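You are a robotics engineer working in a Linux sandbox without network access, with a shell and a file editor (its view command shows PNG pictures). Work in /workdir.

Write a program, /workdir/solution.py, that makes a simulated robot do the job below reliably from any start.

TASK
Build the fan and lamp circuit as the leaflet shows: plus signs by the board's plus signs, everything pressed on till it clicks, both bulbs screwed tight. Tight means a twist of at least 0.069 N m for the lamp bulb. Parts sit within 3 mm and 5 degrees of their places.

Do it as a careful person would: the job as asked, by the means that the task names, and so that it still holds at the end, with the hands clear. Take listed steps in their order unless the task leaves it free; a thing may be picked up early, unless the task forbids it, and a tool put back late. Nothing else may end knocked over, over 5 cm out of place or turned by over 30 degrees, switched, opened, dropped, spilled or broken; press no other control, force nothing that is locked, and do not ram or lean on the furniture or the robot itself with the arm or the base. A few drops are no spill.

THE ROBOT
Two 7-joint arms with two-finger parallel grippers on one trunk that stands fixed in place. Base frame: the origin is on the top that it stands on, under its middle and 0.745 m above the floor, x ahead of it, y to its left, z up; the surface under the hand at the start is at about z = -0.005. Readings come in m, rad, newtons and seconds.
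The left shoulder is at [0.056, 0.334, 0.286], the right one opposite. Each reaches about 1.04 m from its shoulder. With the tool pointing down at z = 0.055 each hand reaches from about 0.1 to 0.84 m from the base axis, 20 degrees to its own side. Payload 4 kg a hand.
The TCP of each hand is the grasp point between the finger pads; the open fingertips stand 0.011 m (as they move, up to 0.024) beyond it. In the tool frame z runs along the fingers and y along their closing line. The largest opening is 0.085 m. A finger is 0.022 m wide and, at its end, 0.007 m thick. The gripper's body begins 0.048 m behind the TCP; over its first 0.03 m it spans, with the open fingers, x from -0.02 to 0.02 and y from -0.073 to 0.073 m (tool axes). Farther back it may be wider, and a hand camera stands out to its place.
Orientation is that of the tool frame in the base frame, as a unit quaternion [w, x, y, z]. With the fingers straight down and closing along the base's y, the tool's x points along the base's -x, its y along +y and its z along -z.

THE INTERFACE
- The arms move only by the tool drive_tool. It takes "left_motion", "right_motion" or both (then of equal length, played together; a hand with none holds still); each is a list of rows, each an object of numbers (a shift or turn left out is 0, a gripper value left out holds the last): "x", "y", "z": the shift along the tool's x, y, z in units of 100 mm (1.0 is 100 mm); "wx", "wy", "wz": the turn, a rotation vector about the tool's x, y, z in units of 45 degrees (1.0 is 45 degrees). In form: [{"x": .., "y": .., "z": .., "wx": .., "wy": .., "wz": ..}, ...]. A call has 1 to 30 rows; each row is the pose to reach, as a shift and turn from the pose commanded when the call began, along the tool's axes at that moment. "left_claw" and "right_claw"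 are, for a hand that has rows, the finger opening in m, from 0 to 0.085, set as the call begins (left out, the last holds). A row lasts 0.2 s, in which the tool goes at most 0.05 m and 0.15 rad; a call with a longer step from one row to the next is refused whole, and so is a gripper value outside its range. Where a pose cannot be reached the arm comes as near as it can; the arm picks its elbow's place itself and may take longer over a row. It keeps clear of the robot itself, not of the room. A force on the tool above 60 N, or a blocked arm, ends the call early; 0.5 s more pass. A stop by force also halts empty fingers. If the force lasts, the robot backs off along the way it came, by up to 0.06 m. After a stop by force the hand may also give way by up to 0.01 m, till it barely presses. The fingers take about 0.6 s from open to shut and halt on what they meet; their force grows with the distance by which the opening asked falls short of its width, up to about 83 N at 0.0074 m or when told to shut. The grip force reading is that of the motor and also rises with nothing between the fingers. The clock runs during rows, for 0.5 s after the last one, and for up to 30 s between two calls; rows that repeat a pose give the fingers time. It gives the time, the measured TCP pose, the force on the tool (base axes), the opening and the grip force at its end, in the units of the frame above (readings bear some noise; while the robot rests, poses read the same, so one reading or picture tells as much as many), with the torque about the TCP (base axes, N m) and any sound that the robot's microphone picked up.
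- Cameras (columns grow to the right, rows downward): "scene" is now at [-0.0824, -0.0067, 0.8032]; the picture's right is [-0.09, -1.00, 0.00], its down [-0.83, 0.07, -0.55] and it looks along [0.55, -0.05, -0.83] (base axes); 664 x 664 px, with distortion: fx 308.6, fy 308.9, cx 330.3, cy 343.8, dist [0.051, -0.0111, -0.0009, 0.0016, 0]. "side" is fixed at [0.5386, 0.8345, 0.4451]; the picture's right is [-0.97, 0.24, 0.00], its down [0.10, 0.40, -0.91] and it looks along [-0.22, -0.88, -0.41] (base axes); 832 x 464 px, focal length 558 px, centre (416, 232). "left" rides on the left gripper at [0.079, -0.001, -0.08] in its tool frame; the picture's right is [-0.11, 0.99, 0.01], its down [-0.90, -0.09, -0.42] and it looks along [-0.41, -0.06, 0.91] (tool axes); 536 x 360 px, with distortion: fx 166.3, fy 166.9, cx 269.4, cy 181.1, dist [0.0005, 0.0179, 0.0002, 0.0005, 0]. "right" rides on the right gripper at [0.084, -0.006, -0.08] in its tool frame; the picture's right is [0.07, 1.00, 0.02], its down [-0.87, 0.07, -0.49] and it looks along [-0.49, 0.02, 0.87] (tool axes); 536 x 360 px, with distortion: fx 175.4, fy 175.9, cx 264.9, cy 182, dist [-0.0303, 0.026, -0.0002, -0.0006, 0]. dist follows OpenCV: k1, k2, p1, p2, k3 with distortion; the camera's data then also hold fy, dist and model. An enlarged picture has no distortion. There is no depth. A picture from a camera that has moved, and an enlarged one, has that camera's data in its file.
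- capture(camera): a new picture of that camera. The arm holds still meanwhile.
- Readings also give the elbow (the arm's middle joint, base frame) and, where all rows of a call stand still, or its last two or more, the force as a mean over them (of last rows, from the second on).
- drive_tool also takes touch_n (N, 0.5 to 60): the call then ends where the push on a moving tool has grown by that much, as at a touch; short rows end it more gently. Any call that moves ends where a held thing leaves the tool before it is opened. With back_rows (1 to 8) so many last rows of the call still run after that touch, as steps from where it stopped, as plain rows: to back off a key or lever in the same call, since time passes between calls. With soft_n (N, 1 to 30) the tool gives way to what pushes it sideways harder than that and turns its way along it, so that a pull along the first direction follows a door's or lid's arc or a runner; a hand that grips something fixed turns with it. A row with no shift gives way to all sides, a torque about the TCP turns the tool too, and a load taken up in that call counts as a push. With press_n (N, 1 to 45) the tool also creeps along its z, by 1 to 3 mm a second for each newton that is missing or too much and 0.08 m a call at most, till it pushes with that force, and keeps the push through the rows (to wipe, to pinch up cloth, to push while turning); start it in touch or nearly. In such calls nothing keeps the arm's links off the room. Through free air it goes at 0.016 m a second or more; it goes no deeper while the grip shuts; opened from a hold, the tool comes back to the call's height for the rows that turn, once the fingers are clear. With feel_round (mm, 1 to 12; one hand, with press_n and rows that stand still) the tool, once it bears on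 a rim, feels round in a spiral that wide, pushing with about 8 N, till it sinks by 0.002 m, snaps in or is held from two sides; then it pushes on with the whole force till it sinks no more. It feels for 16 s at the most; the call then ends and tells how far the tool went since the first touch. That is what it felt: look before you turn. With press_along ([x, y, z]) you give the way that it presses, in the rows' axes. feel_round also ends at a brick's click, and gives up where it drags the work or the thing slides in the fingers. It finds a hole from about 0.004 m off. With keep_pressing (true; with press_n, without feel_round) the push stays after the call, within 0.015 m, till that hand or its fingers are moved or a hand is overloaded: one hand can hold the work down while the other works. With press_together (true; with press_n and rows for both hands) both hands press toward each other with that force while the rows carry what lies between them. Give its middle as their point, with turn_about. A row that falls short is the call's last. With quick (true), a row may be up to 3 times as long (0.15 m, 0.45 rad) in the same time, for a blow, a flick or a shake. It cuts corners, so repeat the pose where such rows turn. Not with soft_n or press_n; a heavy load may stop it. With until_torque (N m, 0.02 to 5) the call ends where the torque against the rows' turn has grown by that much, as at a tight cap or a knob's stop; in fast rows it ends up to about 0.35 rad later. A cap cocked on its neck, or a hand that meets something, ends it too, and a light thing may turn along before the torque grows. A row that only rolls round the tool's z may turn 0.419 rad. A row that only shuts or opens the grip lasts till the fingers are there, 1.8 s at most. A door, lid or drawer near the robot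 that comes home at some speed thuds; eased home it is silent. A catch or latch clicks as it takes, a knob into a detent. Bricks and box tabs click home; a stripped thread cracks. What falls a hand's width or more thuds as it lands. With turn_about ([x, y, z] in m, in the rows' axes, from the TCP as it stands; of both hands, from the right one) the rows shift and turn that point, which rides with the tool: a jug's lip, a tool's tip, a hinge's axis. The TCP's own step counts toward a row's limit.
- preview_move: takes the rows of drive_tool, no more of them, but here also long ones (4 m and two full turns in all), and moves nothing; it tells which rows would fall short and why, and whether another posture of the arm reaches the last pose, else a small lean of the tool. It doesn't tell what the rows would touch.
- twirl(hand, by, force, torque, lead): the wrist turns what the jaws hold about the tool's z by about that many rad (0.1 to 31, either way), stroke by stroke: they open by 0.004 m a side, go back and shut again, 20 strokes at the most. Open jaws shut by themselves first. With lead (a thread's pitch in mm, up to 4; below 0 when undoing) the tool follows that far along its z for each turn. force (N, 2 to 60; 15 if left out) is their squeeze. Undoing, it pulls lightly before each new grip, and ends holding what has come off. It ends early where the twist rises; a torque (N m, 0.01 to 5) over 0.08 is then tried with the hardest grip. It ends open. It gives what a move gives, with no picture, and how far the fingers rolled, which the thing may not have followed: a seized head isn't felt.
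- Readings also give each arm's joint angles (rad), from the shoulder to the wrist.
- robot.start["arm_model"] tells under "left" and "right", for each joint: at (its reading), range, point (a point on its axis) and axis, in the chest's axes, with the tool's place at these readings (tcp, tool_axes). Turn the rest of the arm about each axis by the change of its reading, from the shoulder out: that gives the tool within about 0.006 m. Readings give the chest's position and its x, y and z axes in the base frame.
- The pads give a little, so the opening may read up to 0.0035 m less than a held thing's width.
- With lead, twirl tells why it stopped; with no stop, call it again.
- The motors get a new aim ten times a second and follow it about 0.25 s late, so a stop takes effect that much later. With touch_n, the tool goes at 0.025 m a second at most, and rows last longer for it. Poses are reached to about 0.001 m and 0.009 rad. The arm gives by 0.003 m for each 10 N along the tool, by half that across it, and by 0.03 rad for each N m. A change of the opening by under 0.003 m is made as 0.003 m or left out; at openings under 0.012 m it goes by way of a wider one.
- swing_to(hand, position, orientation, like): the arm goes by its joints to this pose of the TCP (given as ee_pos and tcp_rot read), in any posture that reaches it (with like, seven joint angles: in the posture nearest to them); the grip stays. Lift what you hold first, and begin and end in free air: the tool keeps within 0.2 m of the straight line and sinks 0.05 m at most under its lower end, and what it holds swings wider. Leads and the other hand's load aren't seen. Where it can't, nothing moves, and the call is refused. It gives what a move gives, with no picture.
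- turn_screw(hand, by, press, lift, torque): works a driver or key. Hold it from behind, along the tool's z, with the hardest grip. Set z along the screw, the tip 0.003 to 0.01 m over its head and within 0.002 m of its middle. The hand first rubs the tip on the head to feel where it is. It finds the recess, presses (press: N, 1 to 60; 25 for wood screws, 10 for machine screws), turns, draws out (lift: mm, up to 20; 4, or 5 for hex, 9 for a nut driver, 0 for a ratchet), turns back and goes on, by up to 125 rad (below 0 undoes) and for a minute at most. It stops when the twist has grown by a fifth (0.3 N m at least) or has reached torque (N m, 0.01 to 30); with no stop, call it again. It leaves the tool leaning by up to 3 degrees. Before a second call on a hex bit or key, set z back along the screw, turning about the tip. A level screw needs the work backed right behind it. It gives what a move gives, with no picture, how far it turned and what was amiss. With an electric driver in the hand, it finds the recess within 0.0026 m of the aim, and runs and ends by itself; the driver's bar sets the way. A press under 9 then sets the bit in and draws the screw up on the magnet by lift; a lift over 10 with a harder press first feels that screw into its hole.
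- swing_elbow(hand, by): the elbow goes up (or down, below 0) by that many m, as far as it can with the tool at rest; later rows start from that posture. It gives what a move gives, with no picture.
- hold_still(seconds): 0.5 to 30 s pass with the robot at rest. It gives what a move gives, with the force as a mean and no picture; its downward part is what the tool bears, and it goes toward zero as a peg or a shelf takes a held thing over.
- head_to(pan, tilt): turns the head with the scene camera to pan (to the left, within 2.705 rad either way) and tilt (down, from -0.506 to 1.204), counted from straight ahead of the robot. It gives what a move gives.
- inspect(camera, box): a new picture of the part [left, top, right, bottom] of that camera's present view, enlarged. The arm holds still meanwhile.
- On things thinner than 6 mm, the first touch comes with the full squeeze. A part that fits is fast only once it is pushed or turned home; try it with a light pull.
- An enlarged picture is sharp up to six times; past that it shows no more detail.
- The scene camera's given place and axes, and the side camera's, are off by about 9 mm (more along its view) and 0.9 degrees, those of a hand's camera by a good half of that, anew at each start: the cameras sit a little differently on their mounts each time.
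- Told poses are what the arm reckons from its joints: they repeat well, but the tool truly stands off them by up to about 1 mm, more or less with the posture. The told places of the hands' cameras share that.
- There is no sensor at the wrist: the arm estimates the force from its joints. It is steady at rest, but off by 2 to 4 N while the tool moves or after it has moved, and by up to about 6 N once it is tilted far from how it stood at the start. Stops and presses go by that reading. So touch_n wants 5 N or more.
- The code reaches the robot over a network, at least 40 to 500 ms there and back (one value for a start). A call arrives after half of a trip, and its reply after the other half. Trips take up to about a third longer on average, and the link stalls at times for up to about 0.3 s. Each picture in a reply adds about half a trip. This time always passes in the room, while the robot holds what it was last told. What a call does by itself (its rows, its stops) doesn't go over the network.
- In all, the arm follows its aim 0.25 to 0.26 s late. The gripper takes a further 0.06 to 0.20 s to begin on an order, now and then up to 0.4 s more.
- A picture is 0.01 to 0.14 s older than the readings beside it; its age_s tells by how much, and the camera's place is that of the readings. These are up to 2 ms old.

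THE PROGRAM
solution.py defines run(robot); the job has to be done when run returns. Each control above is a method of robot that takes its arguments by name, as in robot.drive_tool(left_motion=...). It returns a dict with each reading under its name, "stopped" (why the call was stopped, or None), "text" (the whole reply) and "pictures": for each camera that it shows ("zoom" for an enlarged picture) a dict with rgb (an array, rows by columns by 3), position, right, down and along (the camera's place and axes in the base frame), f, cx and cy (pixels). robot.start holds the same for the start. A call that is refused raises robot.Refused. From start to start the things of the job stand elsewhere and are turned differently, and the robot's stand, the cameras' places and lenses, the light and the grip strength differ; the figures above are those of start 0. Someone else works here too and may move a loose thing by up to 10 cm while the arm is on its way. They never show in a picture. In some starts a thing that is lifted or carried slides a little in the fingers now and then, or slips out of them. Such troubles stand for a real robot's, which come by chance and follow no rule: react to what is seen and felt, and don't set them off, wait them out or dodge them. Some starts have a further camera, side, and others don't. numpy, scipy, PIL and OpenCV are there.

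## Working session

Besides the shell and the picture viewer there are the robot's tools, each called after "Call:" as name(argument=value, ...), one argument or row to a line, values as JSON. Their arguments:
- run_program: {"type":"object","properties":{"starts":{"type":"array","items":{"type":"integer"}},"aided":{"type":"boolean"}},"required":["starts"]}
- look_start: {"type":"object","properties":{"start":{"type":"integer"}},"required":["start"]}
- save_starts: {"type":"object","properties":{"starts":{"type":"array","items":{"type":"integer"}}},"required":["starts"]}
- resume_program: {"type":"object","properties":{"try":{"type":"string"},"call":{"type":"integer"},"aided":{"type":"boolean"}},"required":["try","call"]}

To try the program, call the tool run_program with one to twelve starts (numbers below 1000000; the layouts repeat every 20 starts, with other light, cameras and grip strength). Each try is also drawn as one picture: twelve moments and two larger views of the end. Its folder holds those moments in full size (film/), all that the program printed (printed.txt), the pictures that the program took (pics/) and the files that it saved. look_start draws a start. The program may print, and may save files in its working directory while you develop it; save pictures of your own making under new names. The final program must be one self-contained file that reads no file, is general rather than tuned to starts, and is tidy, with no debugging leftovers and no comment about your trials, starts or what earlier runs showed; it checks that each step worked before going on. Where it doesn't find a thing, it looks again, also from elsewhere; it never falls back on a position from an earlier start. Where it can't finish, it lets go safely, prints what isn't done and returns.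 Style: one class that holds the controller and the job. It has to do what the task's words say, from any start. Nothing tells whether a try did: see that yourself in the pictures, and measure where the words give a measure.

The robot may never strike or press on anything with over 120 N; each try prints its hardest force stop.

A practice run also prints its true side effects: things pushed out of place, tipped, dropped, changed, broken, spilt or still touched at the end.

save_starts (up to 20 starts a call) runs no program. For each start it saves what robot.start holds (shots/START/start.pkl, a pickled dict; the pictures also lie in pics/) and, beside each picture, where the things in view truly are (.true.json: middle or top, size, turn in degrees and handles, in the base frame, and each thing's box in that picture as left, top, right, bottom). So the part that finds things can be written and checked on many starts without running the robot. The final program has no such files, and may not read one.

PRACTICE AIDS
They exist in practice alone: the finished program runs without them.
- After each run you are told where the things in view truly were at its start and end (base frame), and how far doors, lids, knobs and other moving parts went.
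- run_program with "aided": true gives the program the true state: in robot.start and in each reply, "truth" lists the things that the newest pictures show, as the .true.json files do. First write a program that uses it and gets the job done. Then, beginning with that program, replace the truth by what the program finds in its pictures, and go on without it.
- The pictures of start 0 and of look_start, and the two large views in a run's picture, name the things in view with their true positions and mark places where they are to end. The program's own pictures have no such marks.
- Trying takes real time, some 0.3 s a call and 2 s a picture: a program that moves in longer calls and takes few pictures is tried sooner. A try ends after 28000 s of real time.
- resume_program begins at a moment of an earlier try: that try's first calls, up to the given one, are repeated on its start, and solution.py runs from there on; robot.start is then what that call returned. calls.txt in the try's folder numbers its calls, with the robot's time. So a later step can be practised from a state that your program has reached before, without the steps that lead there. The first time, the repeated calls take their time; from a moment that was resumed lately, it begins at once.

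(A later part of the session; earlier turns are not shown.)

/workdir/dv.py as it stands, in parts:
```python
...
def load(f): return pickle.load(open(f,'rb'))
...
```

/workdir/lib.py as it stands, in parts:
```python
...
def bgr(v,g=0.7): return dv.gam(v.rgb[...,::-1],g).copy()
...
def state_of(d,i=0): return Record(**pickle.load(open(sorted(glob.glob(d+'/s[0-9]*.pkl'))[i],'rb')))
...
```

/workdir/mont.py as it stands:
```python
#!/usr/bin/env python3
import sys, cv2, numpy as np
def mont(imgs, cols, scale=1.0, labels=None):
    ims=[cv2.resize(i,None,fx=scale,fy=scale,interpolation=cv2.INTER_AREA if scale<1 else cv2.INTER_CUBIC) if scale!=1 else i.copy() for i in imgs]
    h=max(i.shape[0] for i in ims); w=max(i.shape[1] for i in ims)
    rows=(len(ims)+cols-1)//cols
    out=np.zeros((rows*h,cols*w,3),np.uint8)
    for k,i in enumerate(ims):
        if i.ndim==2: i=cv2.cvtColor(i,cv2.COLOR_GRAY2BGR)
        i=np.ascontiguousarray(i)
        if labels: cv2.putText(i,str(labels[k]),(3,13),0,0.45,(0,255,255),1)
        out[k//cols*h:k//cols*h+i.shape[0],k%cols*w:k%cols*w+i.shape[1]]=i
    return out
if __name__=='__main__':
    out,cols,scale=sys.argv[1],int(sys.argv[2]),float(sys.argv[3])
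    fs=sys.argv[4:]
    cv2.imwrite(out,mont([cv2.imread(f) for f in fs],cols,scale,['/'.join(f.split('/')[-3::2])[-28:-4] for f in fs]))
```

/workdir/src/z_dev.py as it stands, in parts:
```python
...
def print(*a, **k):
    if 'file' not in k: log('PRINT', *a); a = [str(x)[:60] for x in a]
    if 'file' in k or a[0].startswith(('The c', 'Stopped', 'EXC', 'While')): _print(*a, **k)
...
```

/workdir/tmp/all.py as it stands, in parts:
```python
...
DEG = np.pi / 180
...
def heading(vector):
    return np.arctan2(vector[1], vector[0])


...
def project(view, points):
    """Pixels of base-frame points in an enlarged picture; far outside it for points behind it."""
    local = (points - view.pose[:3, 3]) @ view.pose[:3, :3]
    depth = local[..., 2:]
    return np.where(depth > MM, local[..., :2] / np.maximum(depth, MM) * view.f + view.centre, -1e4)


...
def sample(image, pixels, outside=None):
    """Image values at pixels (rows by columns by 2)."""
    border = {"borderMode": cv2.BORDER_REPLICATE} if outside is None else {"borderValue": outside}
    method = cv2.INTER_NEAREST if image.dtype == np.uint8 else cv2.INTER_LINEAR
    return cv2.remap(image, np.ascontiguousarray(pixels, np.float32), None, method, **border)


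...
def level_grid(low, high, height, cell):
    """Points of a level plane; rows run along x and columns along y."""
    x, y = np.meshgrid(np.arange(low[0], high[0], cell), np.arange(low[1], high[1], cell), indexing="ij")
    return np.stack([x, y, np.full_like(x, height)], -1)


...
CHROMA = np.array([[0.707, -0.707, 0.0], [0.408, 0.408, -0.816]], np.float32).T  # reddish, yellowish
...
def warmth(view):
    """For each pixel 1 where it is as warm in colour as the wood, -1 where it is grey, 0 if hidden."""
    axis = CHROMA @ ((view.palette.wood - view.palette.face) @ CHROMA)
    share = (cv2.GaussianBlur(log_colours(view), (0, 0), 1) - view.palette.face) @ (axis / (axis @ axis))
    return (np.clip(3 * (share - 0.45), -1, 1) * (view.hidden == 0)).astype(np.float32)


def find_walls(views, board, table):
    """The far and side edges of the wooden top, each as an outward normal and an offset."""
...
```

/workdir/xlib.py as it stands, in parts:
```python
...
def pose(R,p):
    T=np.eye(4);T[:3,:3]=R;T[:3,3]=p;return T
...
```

View /workdir/runs/022_start138/film.png

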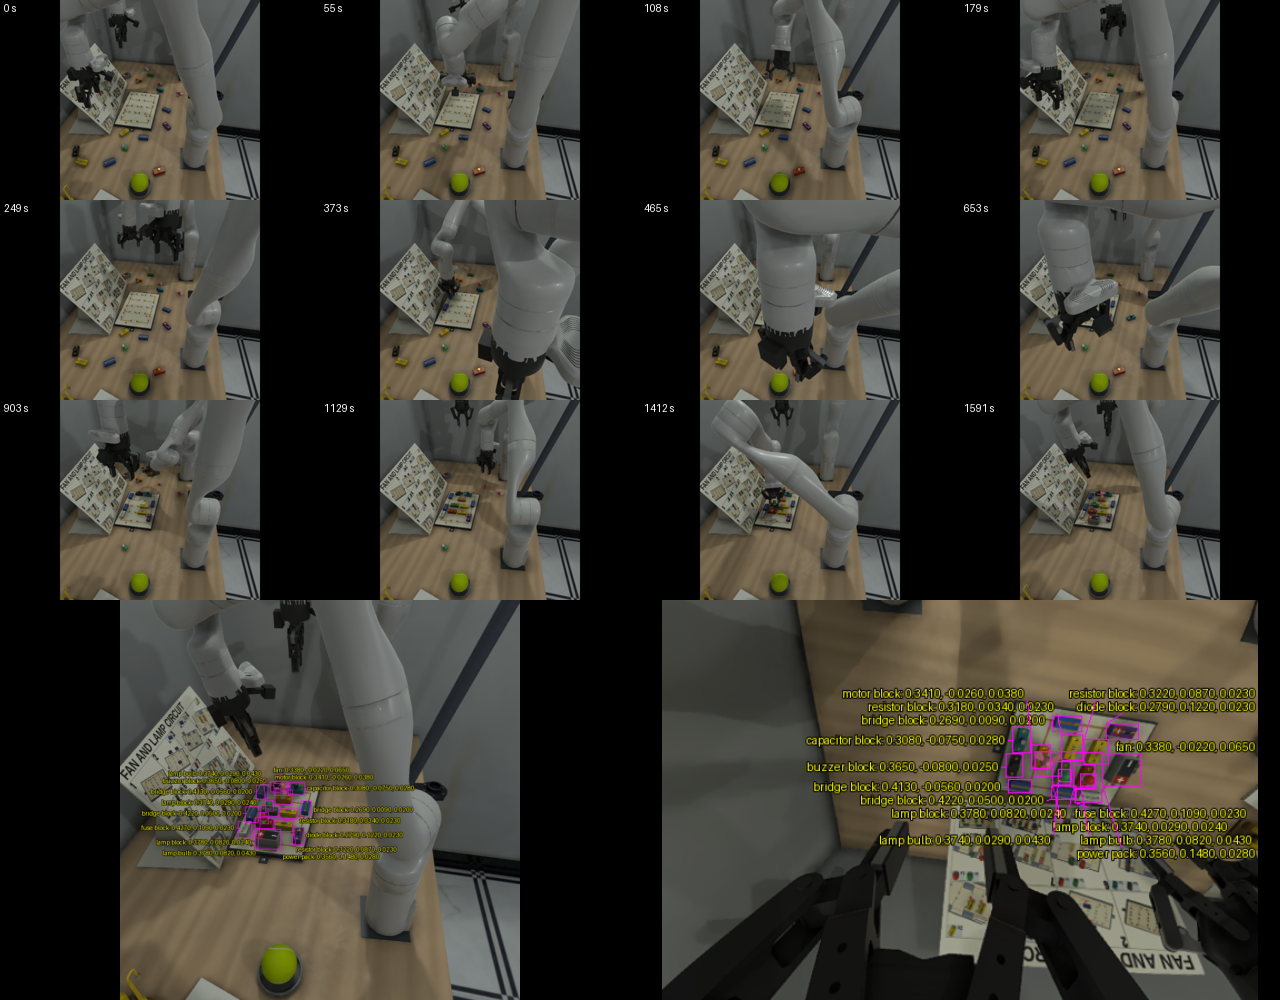

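```bash
cd /workdir && grep -v " picture " runs/022_start139/log.txt | grep -n -B8 -A3 "blocked" | cut -c1-230 | head -120; cat src/c_room.py
```

```text
170-PLAN resistor right lean -10 play 16 at [ 0.624 -0.294] -> right lean -10 play 16 at [ 0.33  -0.021] w 20.4 True
171-  #282 t=485.1 swing R dq=0.044 p=[0.4062,-0.0516,0.1807] F=[-0.2,0.9,-0.5] w=0.0365 g=0.0
172-  #283 t=488.3 swing R dq=0.063 p=[0.4782,-0.1338,0.2808] F=[-0.1,-0.2,-1.8] w=0.0365 g=0.1
173-  #284 t=491.9 swing R dq=0.095 p=[0.5513,-0.2148,0.2809] F=[0.3,-0.6,-0.5] w=0.0365 g=0.1
174-  #285 t=495.5 swing R dq=0.1 p=[0.6236,-0.2967,0.2809] F=[0.5,-0.7,-1.9] w=0.0365 g=0.0
175-  #286 t=497.2 swing R dq=0.086 p=[0.6242,-0.292,0.1362] F=[0.2,-1.5,-2.5] w=0.0365 g=0.0 | the right upper arm leant on something, up to 38 N / hardest press of base, trunk or arm so far: 37 N
176- review False
177- measure off 0.9 col 0.84 out 0.55 shown 1.00
178:  #290 t=499.5 drive R claw=0.0364 d=[14.1,-0.7,82.6] n=3 p=[0.6255,-0.2911,0.114] F=[-0.5,-2.1,0.6] w=0.0365 g=0.1 STOP stopped in row 3 (right hand): the arm was blocked | the right upper arm leant on something, up to 63 N /
179:PRINT resistor: stopped in row 3 (right hand): the arm was blocked; the commanded pose is now the measured one; trying again
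180-  #291 t=500.2 drive R d=[-3.0,-0.2,-17.1] n=1 p=[0.6248,-0.2921,0.1328] F=[0.1,-0.8,-1.3] w=0.0365 g=0.1 | the right upper arm leant on something, up to 19 N / hardest press of base, trunk or arm so far: 56 N
181-PLAN resistor right lean -10 play 16 at [ 0.625 -0.294] -> right lean -10 play 16 at [ 0.33  -0.021] w 20.4 True
182-  #292 t=501.2 swing R dq=0.084 p=[0.6256,-0.2934,0.1363] F=[0.5,-0.8,-1.5] w=0.0365 g=0.1 | the right upper arm leant on something, up to 30 N / hardest press of base, trunk or arm so far: 56 N
183- review False
184- measure off 0.2 col 0.84 out 0.56 shown 1.00
185:  #296 t=503.6 drive R claw=0.0364 d=[14.4,0.1,82.5] n=3 p=[0.6268,-0.2918,0.0976] F=[-0.2,-0.4,-1.0] w=0.0365 g=0.1 STOP stopped in row 3 (right hand): the arm was blocked | the right upper arm leant on something, up to 63 N 
186:PRINT resistor: stopped in row 3 (right hand): the arm was blocked; the commanded pose is now the measured one; trying again
187-  #297 t=504.5 drive R d=[-5.6,-0.3,-33.3] n=2 p=[0.6264,-0.2928,0.1324] F=[-0.7,0.3,-1.5] w=0.0365 g=0.1 | the right upper arm leant on something, up to 9 N / hardest press of base, trunk or arm so far: 58 N
188-PLAN resistor right lean -30 play 16 at [ 0.625 -0.294] -> right lean -30 play 16 at [ 0.33  -0.021] w 20.4 True
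189:  #298 t=505.8 swing R dq=0.198 p=[0.625,-0.2787,0.1402] F=[-0.3,-0.6,-1.3] w=0.0365 g=0.0 STOP stopped (right hand): the arm was blocked (upper arm on something outside) | the right upper arm leant on something, up to 61 N / 
190:PRINT resistor: stopped (right hand): the arm was blocked (upper arm on something outside); the commanded pose is now the measured one; trying again
191-PLAN resistor right lean 30 play 16 at [ 0.625 -0.294] -> right lean 30 play 16 at [ 0.33  -0.021] w 20.4 True
192:  #299 t=507.4 swing R dq=1.175 p=[0.6222,-0.276,0.1427] F=[-0.6,-1.0,-1.6] w=0.0365 g=0.0 STOP stopped (right hand): the arm was blocked (upper arm on something outside) | the right upper arm leant on something, up to 66 N / 
193:PRINT resistor: stopped (right hand): the arm was blocked (upper arm on something outside); the commanded pose is now the measured one; trying again
194-PLAN resistor right lean -10 play 16 at [ 0.625 -0.294] -> right lean -10 play 16 at [ 0.33  -0.021] w 20.4 True
195-  #300 t=509.4 swing R dq=0.091 p=[0.6253,-0.2928,0.1363] F=[-0.5,-0.5,-1.5] w=0.0365 g=0.1 | the right upper arm leant on something, up to 39 N / hardest press of base, trunk or arm so far: 64 N
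196- review False
197- measure off 0.0 col 0.84 out 0.54 shown 1.00
198:  #304 t=511.7 drive R claw=0.0364 d=[14.5,-0.0,82.5] n=3 p=[0.6256,-0.2925,0.1109] F=[0.2,-0.5,-1.3] w=0.0365 g=0.0 STOP stopped in row 3 (right hand): the arm was blocked | the right upper arm leant on something, up to 52 N 
199:PRINT resistor: stopped in row 3 (right hand): the arm was blocked; the commanded pose is now the measured one; trying again
200-  #305 t=512.6 drive R d=[-3.4,-0.2,-20.2] n=2 p=[0.6257,-0.2932,0.1303] F=[-0.2,-0.1,-2.3] w=0.0365 g=0.1 | the right upper arm leant on something, up to 11 N / hardest press of base, trunk or arm so far: 64 N
201-PLAN resistor right lean -30 play 16 at [ 0.625 -0.294] -> right lean -30 play 16 at [ 0.33  -0.021] w 20.4 True
202:  #306 t=514.5 swing R dq=0.202 p=[0.6247,-0.2835,0.1346] F=[-1.0,-0.3,-1.4] w=0.0365 g=0.0 STOP stopped (right hand): the arm was blocked (upper arm on something outside) | the right upper arm leant on something, up to 53 N /
203:PRINT resistor: stopped (right hand): the arm was blocked (upper arm on something outside); the commanded pose is now the measured one; trying again
204-PLAN resistor right lean 30 play 16 at [ 0.625 -0.294] -> right lean 30 play 16 at [ 0.33  -0.021] w 20.4 True
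205:  #307 t=516.8 swing R dq=1.01 p=[0.6255,-0.2719,0.1433] F=[0.6,-0.7,-1.4] w=0.0365 g=0.1 STOP stopped (right hand): the arm was blocked (upper arm on something outside) | the right upper arm leant on something, up to 57 N / h
206:PRINT resistor: stopped (right hand): the arm was blocked (upper arm on something outside); the commanded pose is now the measured one; trying again
207-PLAN resistor right lean -10 play 16 at [ 0.625 -0.294] -> right lean -10 play 16 at [ 0.33  -0.021] w 20.4 True
208-  #308 t=518.8 swing R dq=0.039 p=[0.6237,-0.2961,0.1302] F=[-0.1,-0.9,-1.3] w=0.0365 g=0.1 | hardest press of base, trunk or arm so far: 64 N
209- review False
--
452-  #519 t=1002.9 swing R dq=0.022 p=[0.5038,0.3107,0.1246] F=[-1.4,-4.5,-3.3] w=0.0197 g=87.8 | hardest press of base, trunk or arm so far: 64 N
453- held TRUE [-0.4  0.   0.9] tilt 1/0
454-  #520 t=1004.2 drive R d=[-82.4,-0.0,47.8] n=4 p=[0.5045,0.3114,0.0302] F=[-0.9,-3.9,-3.1] w=0.0197 g=88.2 | hardest press of base, trunk or arm so far: 64 N
455-  #521 t=1006.0 drive R touch_n=7 d=[-13.9,-0.0,8.0] n=6 p=[0.505,0.3112,0.0154] F=[-2.0,-4.5,-0.8] w=0.0197 g=87.4 | hardest press of base, trunk or arm so far: 64 N
456-  #522 t=1007.2 drive R claw=0.0367 d=[0.0,0.0,0.0] n=1 p=[0.5042,0.3105,0.0133] F=[-1.6,-4.1,-3.0] w=0.0373 g=0.1 | hardest press of base, trunk or arm so far: 64 N
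457-  #523 t=1008.9 drive R d=[102.3,-0.2,-58.9] n=6 p=[0.5039,0.3111,0.1322] F=[-1.8,-2.8,-3.2] w=0.0373 g=0.0 | hardest press of base, trunk or arm so far: 64 N
458-PLAN green bulb left lean 0 play 16 at [0.52 0.32] -> left lean 0 play 16 at [ 0.384 -0.025] w 20.7 True
459-  #524 t=1012.5 swing R dq=0.096 p=[0.5887,-0.2062,0.57] F=[-2.6,-1.0,-2.8] w=0.0373 g=0.0 | hardest press of base, trunk or arm so far: 64 N
460:  #525 t=1014.7 swing R dq=0.221 p=[0.4004,-0.4676,0.4288] F=[-0.1,1.0,-1.4] w=0.0373 g=0.1 STOP stopped (right hand): the arm was blocked (upper arm on something outside) | the right upper arm leant on something, up to 32 N /
461:PRINT green bulb: stopped (right hand): the arm was blocked (upper arm on something outside); the commanded pose is now the measured one; trying again
462-PLAN green bulb left lean 0 play 16 at [0.52 0.32] -> left lean 0 play 16 at [ 0.384 -0.025] w 20.7 True
463-  #526 t=1017.8 swing L dq=0.031 p=[0.3669,0.5659,0.3891] F=[1.5,0.5,-1.3] w=0.0608 g=0.1 | the right upper arm leant on something, up to 9 N / hardest press of base, trunk or arm so far: 64 N
464-  #527 t=1019.9 swing L dq=0.012 p=[0.5193,0.3197,0.1289] F=[1.4,0.3,-1.5] w=0.0608 g=0.0 | the right upper arm leant on something, up to 7 N / hardest press of base, trunk or arm so far: 64 N


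# ---------------------------------------------------------------- the room

CHROMA = np.array([[0.707, -0.707, 0.0], [0.408, 0.408, -0.816]], np.float32).T  # reddish, yellowish
LEAFLET_HEIGHT, LEAFLET_DEPTH, LEAFLET_SLOPE = 0.635, 0.46, 60 * DEG  # lengths in its widths
TALL_THINGS, FAR_SIDE = 0.3, 0.45  # till the room is known, things this high may stand from this x on
BASE_PLATE = np.array([0.058, 0.058, 0.006])  # half sizes of the plate under each arm
NEAR_EDGE = -0.1  # no part lies behind this x
MAP_LOW, MAP_HIGH, MAP_CELL = np.array([0.08, -1.0]), np.array([0.85, 0.9]), 5 * MM
MAP_LEVELS = 40


def seen_colours(view, points):
    pixels = project(view, points)[None]
    return sample(log_colours(view), pixels)[sample(view.hidden, pixels, 1) == 0]


def read_palette(views, board):
    """The log colours of the board's face and of the wooden top, as one camera shows them."""
    points = level_grid((-0.3, -0.22), (0.3, 0.1), 0, 6 * MM).reshape(-1, 3)
    beyond = (np.abs(points[:, :2]) - BOARD_HALF * board.scale).max(1)
    face, wood = (np.median(np.vstack([seen_colours(view, apply(board.pose, points[chosen])) for view in views]), 0)
                  for chosen in (beyond < -0.02, beyond > 0.02))
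    return Record(face=face, wood=wood)


def warmth(view):
    """For each pixel 1 where it is as warm in colour as the wood, -1 where it is grey, 0 if hidden."""
    axis = CHROMA @ ((view.palette.wood - view.palette.face) @ CHROMA)
    share = (cv2.GaussianBlur(log_colours(view), (0, 0), 1) - view.palette.face) @ (axis / (axis @ axis))
    return (np.clip(3 * (share - 0.45), -1, 1) * (view.hidden == 0)).astype(np.float32)


def find_walls(views, board, table):
    """The far and side edges of the wooden top, each as an outward normal and an offset."""
    cell = 0.01
    grid = level_grid((0.05, -1.3), (1.1, 1.3), table, cell)
    votes = np.array([sample(warmth(view), project(view, grid), 0) for view in views])
    wood = cv2.morphologyEx((votes.max(0) > 0.6).astype(np.uint8), cv2.MORPH_OPEN, np.ones((3, 3))) > 0
    grey = ~wood & (votes.min(0) < -0.6)

    def edge(angle):
        normal = np.array([np.cos(angle), np.sin(angle), 0])
        bins = board.pose[:3, 3] @ normal + np.arange(0.22, 1.3, cell)
        inner, outer = (np.convolve(np.histogram(grid[mask] @ normal, bins)[0], np.ones(4), "valid")
                        for mask in (wood, grey))
        length = np.minimum(inner[:-4] - 3 * inner[4:], outer[4:]) * cell / 4
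        return length.max(), normal, bins[length.argmax() + 4] - cell / 2

    options = [[edge(angle + side * np.pi / 2) for side in (-1, 0, 1)] for angle in np.arange(-30, 30.5, 1) * DEG]
    best = max(options, key=lambda edges: sum(map(first, edges)))
    return [(normal, offset) for length, normal, offset in best if length > 0.15]


def leaflet_corners(leaflet):
    """The wedge that the leaflet and its stand fill; its pose is that of the middle of its foot."""
    section = ((0, 0), (LEAFLET_DEPTH, 0), (LEAFLET_HEIGHT / np.tan(LEAFLET_SLOPE), LEAFLET_HEIGHT))
    return apply(leaflet.pose, leaflet.width * np.array([[x, y, z] for x in (-0.5, 0.5) for y, z in section]))


def find_leaflet(views, board, table):
    """The pose and width at which the foot and the lower sides of the leaflet part paper from wood."""
    up = np.array([0, np.cos(LEAFLET_SLOPE), np.sin(LEAFLET_SLOPE)])
    edges = [(x * X, -up) for x in np.linspace(-0.48, 0.48, 15)]
    edges += [(x * X + rise * up, 2 * x * X) for x in (-0.5, 0.5) for rise in np.linspace(0.03, 0.2, 6)]
    points, outward = np.array(edges).transpose(1, 0, 2)
    images = [warmth(view) for view in views]
    for view, image in zip(views, images):
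        paint_hull(image, view, board_corners(board, 8 * MM), 0)
    pose, width = shift((table - board.pose[2, 3]) * Z) @ board.pose @ shift(0.2 * Y), 435 * board.scale
    for step, count, band in ((0.014, 10, 0.018), (0.005, 5, 0.008), (0.002, 4, 0.004)):
        steps = np.arange(-count, count + 1) * step
        poses = np.array([pose @ shift([x, y, 0]) @ turn(3 * angle * Z) for x, y, angle in product(steps, repeat=3)])
        widths = width + 2 * steps[np.abs(steps) < 0.026]
        score = np.array([sum(
            side * sample(image, project(view, carried(poses, points * width + side * band * outward)), 0).sum(1)
            for view, image in zip(views, images) for side in (-1, 1)) for width in widths])
        pose, width = poses[score.max(0).argmax()], widths[score.max(1).argmax()]
    return Record(pose=pose, width=width)


def leaflet_gap(leaflet, points):
    local = (points - leaflet.pose[:3, 3]) @ leaflet.pose[:3, :3] / leaflet.width
    section = np.max([local[..., 2] * np.cos(LEAFLET_SLOPE) - local[..., 1] * np.sin(LEAFLET_SLOPE),
                      local[..., 1] - LEAFLET_DEPTH, local[..., 2] - LEAFLET_HEIGHT], 0)
    aside = np.abs(local[..., 0]) - 0.5
    return leaflet.width * np.where((section > 0) & (aside > 0), np.hypot(section, aside), np.maximum(section, aside))


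def room_gap(room, points):
    """Distance from the walls, the leaflet and the things that don't belong to the kit."""
    if room.leaflet is None:
        return np.maximum(points[..., 2] - room.table - TALL_THINGS, FAR_SIDE - points[..., 0])
    gap = leaflet_gap(room.leaflet, points)
    for normal, offset in room.walls:
        gap = np.minimum(gap, offset - points @ normal)
    if room.clutter is None:
        return np.minimum(gap, points[..., 2] - room.table - TALL_THINGS / 2)
    cells = np.round((points - np.r_[MAP_LOW, room.table]) / MAP_CELL).astype(int)
    inside = np.clip(cells, 0, np.array(room.clutter.shape) - 1)
    above = np.maximum(cells - inside, 0)[..., 2] * MAP_CELL
    return np.minimum(gap, np.hypot(room.clutter[inside[..., 0], inside[..., 1], inside[..., 2]], above))


def box_corners(pose, half):
    return apply(pose, np.array(list(product((-1, 1), repeat=3))) * half)


def mask_room(view, room):
    """Hides all in a picture but the wooden top and the loose things on it."""
    paint_hull(view.hidden, view, (leaflet_corners(room.leaflet)[:, None] + box_corners(np.eye(4), 4 * MM)).reshape(-1, 3))
    for pose, half in room.boxes:
        paint_hull(view.hidden, view, box_corners(pose, half + 2 * MM))
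    height, width = view.hidden.shape
    points = on_level(view, np.dstack(np.meshgrid(np.arange(0, width, 4), np.arange(0, height, 4))), room.table)
    beyond = np.max([points @ normal - offset for normal, offset in [(-X, -NEAR_EDGE), *room.walls]], 0) > -0.01
    view.hidden |= cv2.resize(beyond.astype(np.uint8), (width, height), interpolation=cv2.INTER_NEAREST)
    return view
```

View /workdir/runs/022_start139/film.png

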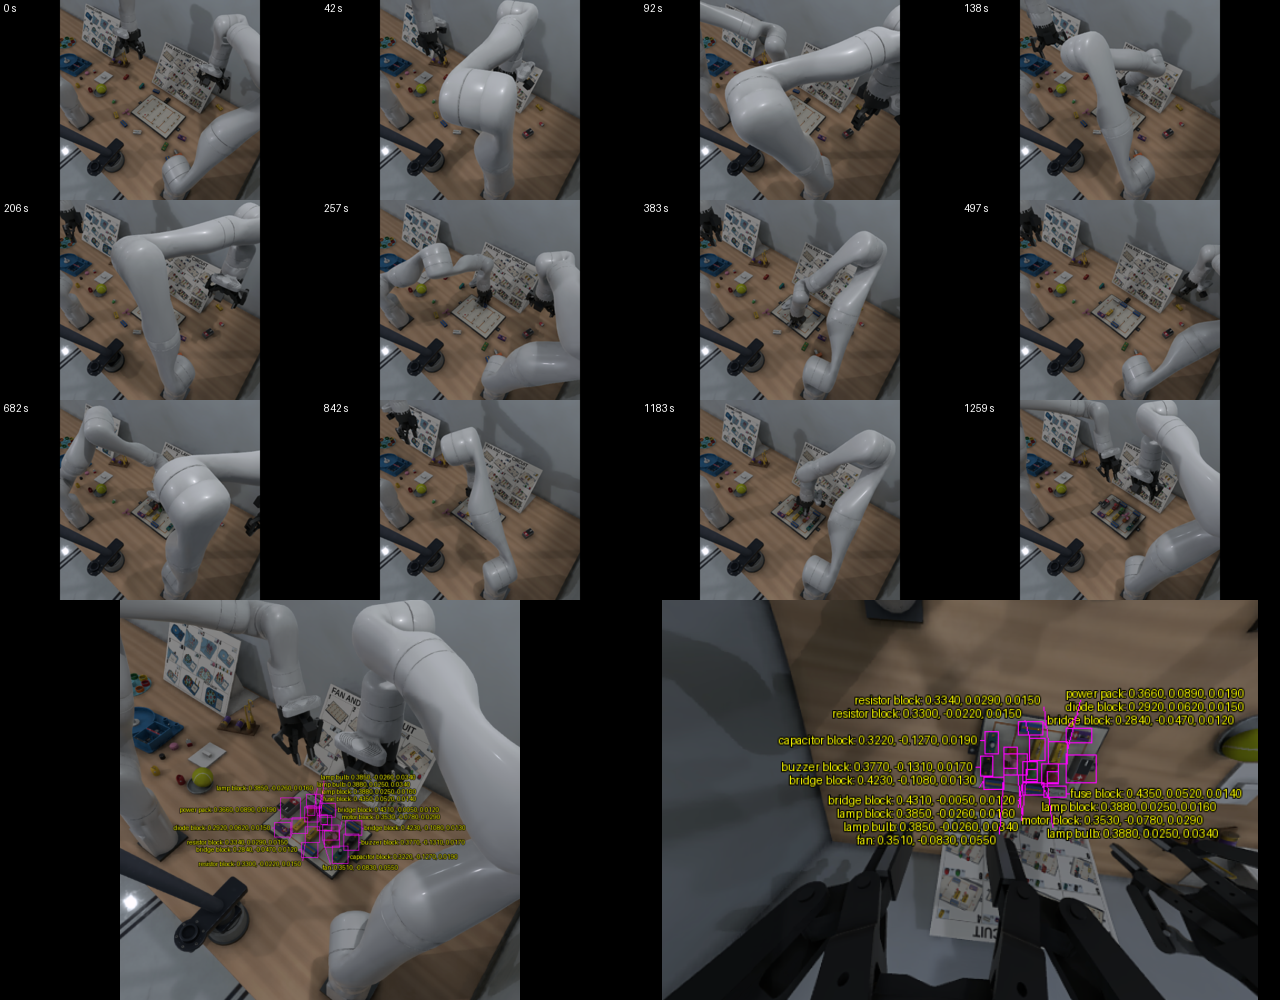

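```bash
cd /workdir && cat lib.py | head -40; cat t16.py | head -60; grep -h "leant\|hardest" runs/02[02]_*/log.txt | sed -E 's/.*\| //' | sed -E 's/[0-9]+ N/N/g' | sort | uniq -c; grep -l "leant" runs/0*/log.txt
```

```text
import glob as _g
_s=''.join(open(_f).read() for _f in sorted(_g.glob('/workdir/src/[a-y]_*.py')));open('/workdir/tmp/all.py','w').write(_s);exec(compile(_s,'/workdir/tmp/all.py','exec'))
import dv, pickle, json, glob, time
from mont import mont
def as_view(p,**k):
    rgb=p['rgb']
    if 'dist' in p:
        K=np.array([[p['f'],0,p['cx']],[0,p['fy'],p['cy']],[0,0,1]]);K2=K.copy();K2[1,1]=p['f']
        rgb=cv2.undistort(rgb,K,np.array(p['dist'],float),None,K2)
    return Record(rgb=rgb,pose=dv.campose(p),f=p['f'],centre=np.array([p['cx'],p['cy']]),hidden=np.zeros(rgb.shape[:2],np.uint8),**k)
def truth(s):
    T={}
    for ss in (s%20,s%20+20):
        for f in glob.glob(f'/workdir/shots/{ss}/pics/*.true.json'):
            for t in json.load(open(f))['things']:
                if not any(u['name']==t['name'] and norm(np.subtract(u['centre'],t['centre']))<0.015 for u in T.values()): T[len(T)]=t
    return list(T.values())
def load_view(f):
    d=pickle.load(open(f,'rb'));d['rgb']=cv2.imdecode(d['rgb'],-1);d['hidden']=cv2.imdecode(d['hidden'],-1);return Record(**d)
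def views_of(d): return [load_view(f) for f in sorted(glob.glob(d+'/v[0-9]*.pkl'))]
def bgr(v,g=0.7): return dv.gam(v.rgb[...,::-1],g).copy()
def last_run(s): return sorted(glob.glob(f'/workdir/runs/*_start{s}'))[-1]
def state_of(d,i=0): return Record(**pickle.load(open(sorted(glob.glob(d+'/s[0-9]*.pkl'))[i],'rb')))
def vw(d,n): return load_view(f'{d}/v{n:04d}.pkl')
def kind_of(s,t):
    if 'lamp' not in t['name']: return t['name'].replace(' block','')
    o=[u for u in truth(s) if u['name']==t['name']]
    i=int(np.argmin([norm(np.subtract(u['centre'][:2],t['centre'][:2])) for u in o]))
    return ('red','green')[i]+(' lamp' if 'block' in t['name'] else ' bulb')
def crop(v,p,size=0.085,n=160,ms=(),g=0.8):
    u=project(v,p);k=v.f/((p-v.pose[:3,3])@v.pose[:3,2])*size/n
    im=cv2.warpAffine(bgr(v,g),np.array([[k,0,u[0]-n/2*k],[0,k,u[1]-n/2*k]]),(n,n),flags=cv2.WARP_INVERSE_MAP|cv2.INTER_CUBIC)
    for m in ms:
        for q in (project(v,apply(m.pose,sketch(m.shape,m.pose,v,2*MM).edges[:,0]))-u)/k+n/2:
            x,y=np.round(q).astype(int)
            if 0<=x<n and 0<=y<n: im[y,x]=(255,255,0)
    return im
def zooms(s):
    d=sorted(glob.glob(f'/workdir/runs/012_start{s}'))[-1];c=state_of(d,-1);W=[i[1] for i in c.index if i[0]=='wide']
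    V=[vw(d,n) for n in W[:20]]+[vw(d,n-1) for n in W[8:20]]
from t15 import *
def topview(c,k=700):
    H=(c.room.clutter<0).sum(2);im0=cv2.applyColorMap((H*6).astype(np.uint8),cv2.COLORMAP_JET);im0[H==0]=0;im0[c.room.bare]=90
    f=lambda P:np.round(np.stack([(0.65-P[...,1])*k,(0.75-P[...,0])*k],-1)).astype(np.int32)
    u,v=np.meshgrid(np.arange(int(1.6*k)),np.arange(int(.85*k)));im=cv2.remap(im0,((0.65-u/k-MAP_LOW[1])/MAP_CELL).astype('f'),((0.75-v/k-MAP_LOW[0])/MAP_CELL).astype('f'),0)
    for b in c.room.boxes: cv2.polylines(im,[cv2.convexHull(f(box_corners(*b)))],True,(255,255,255))
    cv2.polylines(im,[cv2.convexHull(f(leaflet_corners(c.room.leaflet)))],True,(255,255,255))
    for a in c.arms.values(): cv2.circle(im,f(a.shoulder),int(.24*k),(0,160,0))
    for p in c.parts:
        for q in p.shape.pieces: cv2.fillConvexPoly(im,cv2.convexHull(f(apply(p.pose,q))),(0,200,255))
        cv2.putText(im,p.shape.kind.replace('red ','r').replace('green ','g')[:4],f(middle_of(p))+[8,0],0,.4,(255,255,255))
    return im
def why(c,p,pose=None,steep=STEEPEST):
    pose=p.pose if pose is None else pose
    for h in HANDS:
        o=[]
        for g in grasps_of(p.shape.kind,p.shape.scale):
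            T=pose@g.pose
            if lean_of(T)>steep+DEG or abs(T[2,1])>.3 or not in_reach(c.arms[h],T):continue
            b=c.hand_balls(h,g.width+7*MM);P=carried(T[None],b)
            r=['t'*int((P[...,2]-b[:,3]-np.where(b[:,3]<8*MM,1.2*MM,5*MM)).min()<c.room.table),'p'*int((c.things_gap(P,p)-b[:,3]-np.where(b[:,3]<8*MM,1.2*MM,5*MM)).min()<0),'c'*int((room_gap(c.room,P)-b[:,3]).min()<5*MM),'m'*int((ball_gap(P,c.trunk_balls())-b[:,3]).min()<5*MM),'h'*int(not in_reach(c.arms[h],shift(HOVER*Z)@T)),'j'*(len(c.ways_through(h,[shift(HOVER*Z)@T,T])[0])==0)]
            o.append('%d(%+d)%s'%(round(g.lean/DEG),round(np.arcsin(T[2,0])/DEG),''.join(r) or 'OK'))
        print(p.shape.kind,h,' '.join(o))
if __name__=='__main__':
    C=[ctl(d) for d in sorted(glob.glob('runs/013_*'))]
    cv2.imwrite('tmp/a.png',mont([topview(c,450) for c in C],2))
    for c in C:
        for p in c.parts:
            if p.shape.kind=='motor' or (c is C[0] and p.shape.kind=='green bulb'):why(c,p)
    195 hardest press of base, trunk or arm so far: N
      1 hardest press of base, trunk or arm so far: N / fingers rolled: 0.017 / strokes: 2
      1 hardest press of base, trunk or arm so far: N / fingers rolled: 0.035 / strokes: 2
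      1 hardest press of base, trunk or arm so far: N / fingers rolled: 1.676 / strokes: 3
      1 hardest press of base, trunk or arm so far: N / fingers rolled: 15.184 / strokes: 6
      1 hardest press of base, trunk or arm so far: N / fingers rolled: 16.79 / strokes: 7
      2 heard: snap / hardest press of base, trunk or arm so far: N
      1 the left tool went since the first touch: [-0.0004, 0.0, -0.0011] / heard: snap / hardest press of base, trunk or arm so far: N
      1 the left tool went since the first touch: [-0.0007, 0.0001, -0.0036] / hardest press of base, trunk or arm so far: N
      1 the left tool went since the first touch: [0.0, 0.0003, -0.001] / heard: snap / hardest press of base, trunk or arm so far: N
      1 the left tool went since the first touch: [0.0001, -0.0003, -0.0062] / heard: snap / hardest press of base, trunk or arm so far: N
      1 the right tool went since the first touch: [-0.0006, -0.0002, -0.0037] / hardest press of base, trunk or arm so far: N
      1 the right tool went since the first touch: [0.0005, -0.0004, -0.0073] / heard: snap / hardest press of base, trunk or arm so far: N
      1 the right tool went since the first touch: [0.0005, -0.0006, 0.0] / hardest press of base, trunk or arm so far: N
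      1 the right tool went since the first touch: [0.0007, -0.0003, -0.0076] / heard: snap / hardest press of base, trunk or arm so far: N
      1 the right tool went since the first touch: [0.0007, -0.0017, 0.0] / hardest press of base, trunk or arm so far: N
      1 the right tool went since the first touch: [0.0014, -0.0008, -0.0082] / heard: snap / hardest press of base, trunk or arm so far: N
     16 the right upper arm leant on something, up to N / hardest press of base, trunk or arm so far: N
runs/005_start0/log.txt
runs/022_start139/log.txt
```

```bash
cd /workdir && export OMP_NUM_THREADS=1 && head -30 t15.py && cat > t30.py <<'E'
from lib import *
import sys
ims=[]
for d in sorted(glob.glob('runs/020_*')+glob.glob('runs/022_*')):
    c=state_of(d,0);S,O,room=pickle.load(open(d+'/big.pkl','rb'))
    print(d[-3:],[(round(heading(n)/DEG),round(o,3)) for n,o in room.walls],'board',c.board.pose[:2,3].round(2),round(heading(c.board.pose[:,1])/DEG),flush=True)
    pickle.dump((O,room.walls,room.table,c.board,room.leaflet),open(f'tmp/ov{d[-3:]}.pkl','wb'))
E
python t30.py
```

```text
from lib import *
import sys
def ctl(d,i=0):
    c=CircuitBuilder.__new__(CircuitBuilder);vars(c).update(vars(state_of(d,i)));s=int(d.split('start')[1])
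    c.state=vars(c).get('_state') or pickle.load(open(f'shots/{s%20}/start.pkl','rb'))
    c.mishaps=[]
    for p in c.parts: p.shape = shape_of(p.shape.kind, p.shape.scale)
    if 'big' in vars(c): c.sights, c.overviews, c.room = pickle.load(open(c.big, 'rb'))
    _studs(c)
    return c
def _studs(c):
    studs = np.array([[side * STUD_SPACING / 2, 0, STUD_HEIGHT / 2] for side in (-1, 1)]) * c.board.scale
    studs = np.vstack([apply(c.board.pose @ slot_frame(slot, c.board.scale), studs) for slot in SLOTS])
    c.room.studs = np.c_[studs, np.full(len(studs), STUD_HEIGHT / 2 * c.board.scale)]

def goal(c,k,n): return c.board.pose@slot_frame(n,c.board.scale)@shift(HEIGHTS.get(k,BLOCK_HEIGHTS)[1]*c.board.scale*Z)
def sim(d):
    c=ctl(d);out=[];T0=time.time()
    for k,n in STEPS:
        G=goal(c,k,n);p=min([p for p in c.loose_parts() if p.shape.kind==k],key=lambda p:norm(p.pose[:3,3]-G[:3,3]));t=''
        for _ in range(4):
            try:a,b,fin=c.plan(p,G)
            except RuntimeError as e: a=None;t+='UNREACH'
            if not a: t+='FAIL';break
            t+='%s%d/%d%s%s'%(a.hand[0].upper(),round(lean_of(a.tool)/DEG),round(lean_of(b.tool)/DEG),'e'*bool(a.grasp.cost),'*'*int(min(a.opening,b.opening)-a.grasp.width<0.01));p.pose=b.pose
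            if fin:break
            t+='>'
        p.pose=G;p.slot=n
        if t[1:]!='0/0':out.append(k[:7]+':'+t)
    print(d[-3:],'%.0fs'%(time.time()-T0),' '.join(out),flush=True)
121 [(-92, np.float64(0.682)), (-2, np.float64(0.709))] board [ 0.34 -0.14] -2
122 [(-87, np.float64(0.603)), (3, np.float64(0.717))] board [ 0.35 -0.03] 3
123 [(-96, np.float64(0.438)), (-6, np.float64(0.737)), (84, np.float64(1.352))] board [0.38 0.08] -6
124 [(-84, np.float64(0.7)), (6, np.float64(0.7))] board [ 0.35 -0.11] 6
125 [(-91, np.float64(0.711)), (-1, np.float64(0.736))] board [ 0.37 -0.16] -1
126 [(-96, np.float64(0.509)), (-6, np.float64(0.662))] board [0.3  0.01] -6
127 [(-88, np.float64(0.544)), (2, np.float64(0.736))] board [0.37 0.02] 2
128 [(-96, np.float64(0.516)), (-6, np.float64(0.745))] board [ 0.38 -0.  ] -6
129 [(-84, np.float64(0.653)), (6, np.float64(0.721))] board [ 0.36 -0.06] 6
130 [(-85, np.float64(0.66)), (5, np.float64(0.735))] board [ 0.38 -0.07] 5
131 [(-93, np.float64(0.893)), (-3, np.float64(0.718))] board [ 0.32 -0.36] -4
132 [(-89, np.float64(0.626)), (1, np.float64(0.734))] board [ 0.37 -0.06] 1
133 [(-88, np.float64(0.605)), (2, np.float64(0.716))] board [ 0.35 -0.04] 2
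134 [(-83, np.float64(0.65)), (7, np.float64(0.74))] board [ 0.38 -0.05] 7
135 [(-86, np.float64(0.474)), (4, np.float64(0.697))] board [0.33 0.1 ] 4
136 [(-92, np.float64(0.543)), (-2, np.float64(0.726))] board [ 0.36 -0.  ] -2
137 [(-92, np.float64(0.917)), (-2, np.float64(0.657))] board [ 0.28 -0.37] -2
138 [(-94, np.float64(0.491)), (-4, np.float64(0.718)), (86, np.float64(1.309))] board [0.35 0.04] -5
139 [] board [ 0.36 -0.02] -4
140 [(-89, np.float64(0.59)), (1, np.float64(0.695))] board [ 0.33 -0.03] 1
```

```bash
cd /workdir && export OMP_NUM_THREADS=1 && cat > t31.py <<'E'
from lib import *
import sys
ims=[]
for s in sys.argv[1:]:
    O,walls,table,board,leaf=pickle.load(open(f'tmp/ov{s}.pkl','rb'))
    print(s,len(O),[(v.hand,v.palette.face.round(2),v.palette.wood.round(2),((v.palette.wood-v.palette.face)@CHROMA).round(2)) for v in O[:2]])
    grid = level_grid((0.05, -1.3), (1.1, 1.3), table, .01)
    votes = np.array([sample(warmth(view), project(view, grid), 0) for view in O])
    for n in (8,len(O)-5,len(O)): print(n,[(round(heading(a)/DEG),round(o,3)) for a,o in find_walls(O[:n],board,table)])
    f=lambda a:cv2.resize(np.uint8(np.clip(a*127+128,0,255))[::-1,::-1],None,fx=2,fy=2,interpolation=0)
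    ims.append(np.hstack([f(votes.max(0)),f(votes.sum(0)/np.maximum((votes!=0).sum(0),1))]))
    if s==sys.argv[1]:
        cv2.imwrite('tmp/b.png',mont([cv2.resize(np.hstack([bgr(v),np.dstack([np.uint8(warmth(v)*127+128)]*3)]),(520,175)) for v in O[::2]],3))
cv2.imwrite('tmp/a.png',np.vstack(ims))
E
python t31.py 139 138 135 130
```

```text
139 25 [('left', array([4.65, 4.64, 4.59], dtype=float32), array([4.56, 4.38, 4.2 ], dtype=float32), array([0.12, 0.18], dtype=float32)), ('right', array([4.82, 4.79, 4.73], dtype=float32), array([4.81, 4.62, 4.43], dtype=float32), array([0.11, 0.17], dtype=float32))]
8 [(-94, np.float64(0.545)), (-4, np.float64(0.723))]
20 []
25 []
138 25 [('left', array([4.78, 4.8 , 4.65], dtype=float32), array([4.59, 4.47, 4.21], dtype=float32), array([0.1 , 0.14], dtype=float32)), ('right', array([4.88, 4.88, 4.73], dtype=float32), array([4.73, 4.59, 4.35], dtype=float32), array([0.1 , 0.13], dtype=float32))]
8 [(-95, np.float64(0.485)), (-5, np.float64(0.707))]
20 [(-93, np.float64(0.497)), (-3, np.float64(0.719)), (87, np.float64(1.303))]
25 [(-94, np.float64(0.491)), (-4, np.float64(0.718)), (86, np.float64(1.309))]
135 25 [('left', array([5.06, 5.02, 4.94], dtype=float32), array([4.55, 4.42, 4.18], dtype=float32), array([0.06, 0.17], dtype=float32)), ('right', array([5.02, 4.95, 4.84], dtype=float32), array([4.55, 4.39, 4.12], dtype=float32), array([0.06, 0.17], dtype=float32))]
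8 [(-86, np.float64(0.474)), (4, np.float64(0.697))]
20 [(-86, np.float64(0.474)), (4, np.float64(0.697))]
25 [(-86, np.float64(0.474)), (4, np.float64(0.697))]
130 25 [('left', array([5.03, 5.05, 5.07], dtype=float32), array([4.64, 4.51, 4.28], dtype=float32), array([0.11, 0.27], dtype=float32)), ('right', array([5.13, 5.09, 5.06], dtype=float32), array([4.78, 4.59, 4.32], dtype=float32), array([0.11, 0.26], dtype=float32))]
8 [(-85, np.float64(0.66)), (5, np.float64(0.735))]
20 [(-85, np.float64(0.66)), (5, np.float64(0.735))]
25 [(-85, np.float64(0.66)), (5, np.float64(0.735))]
```

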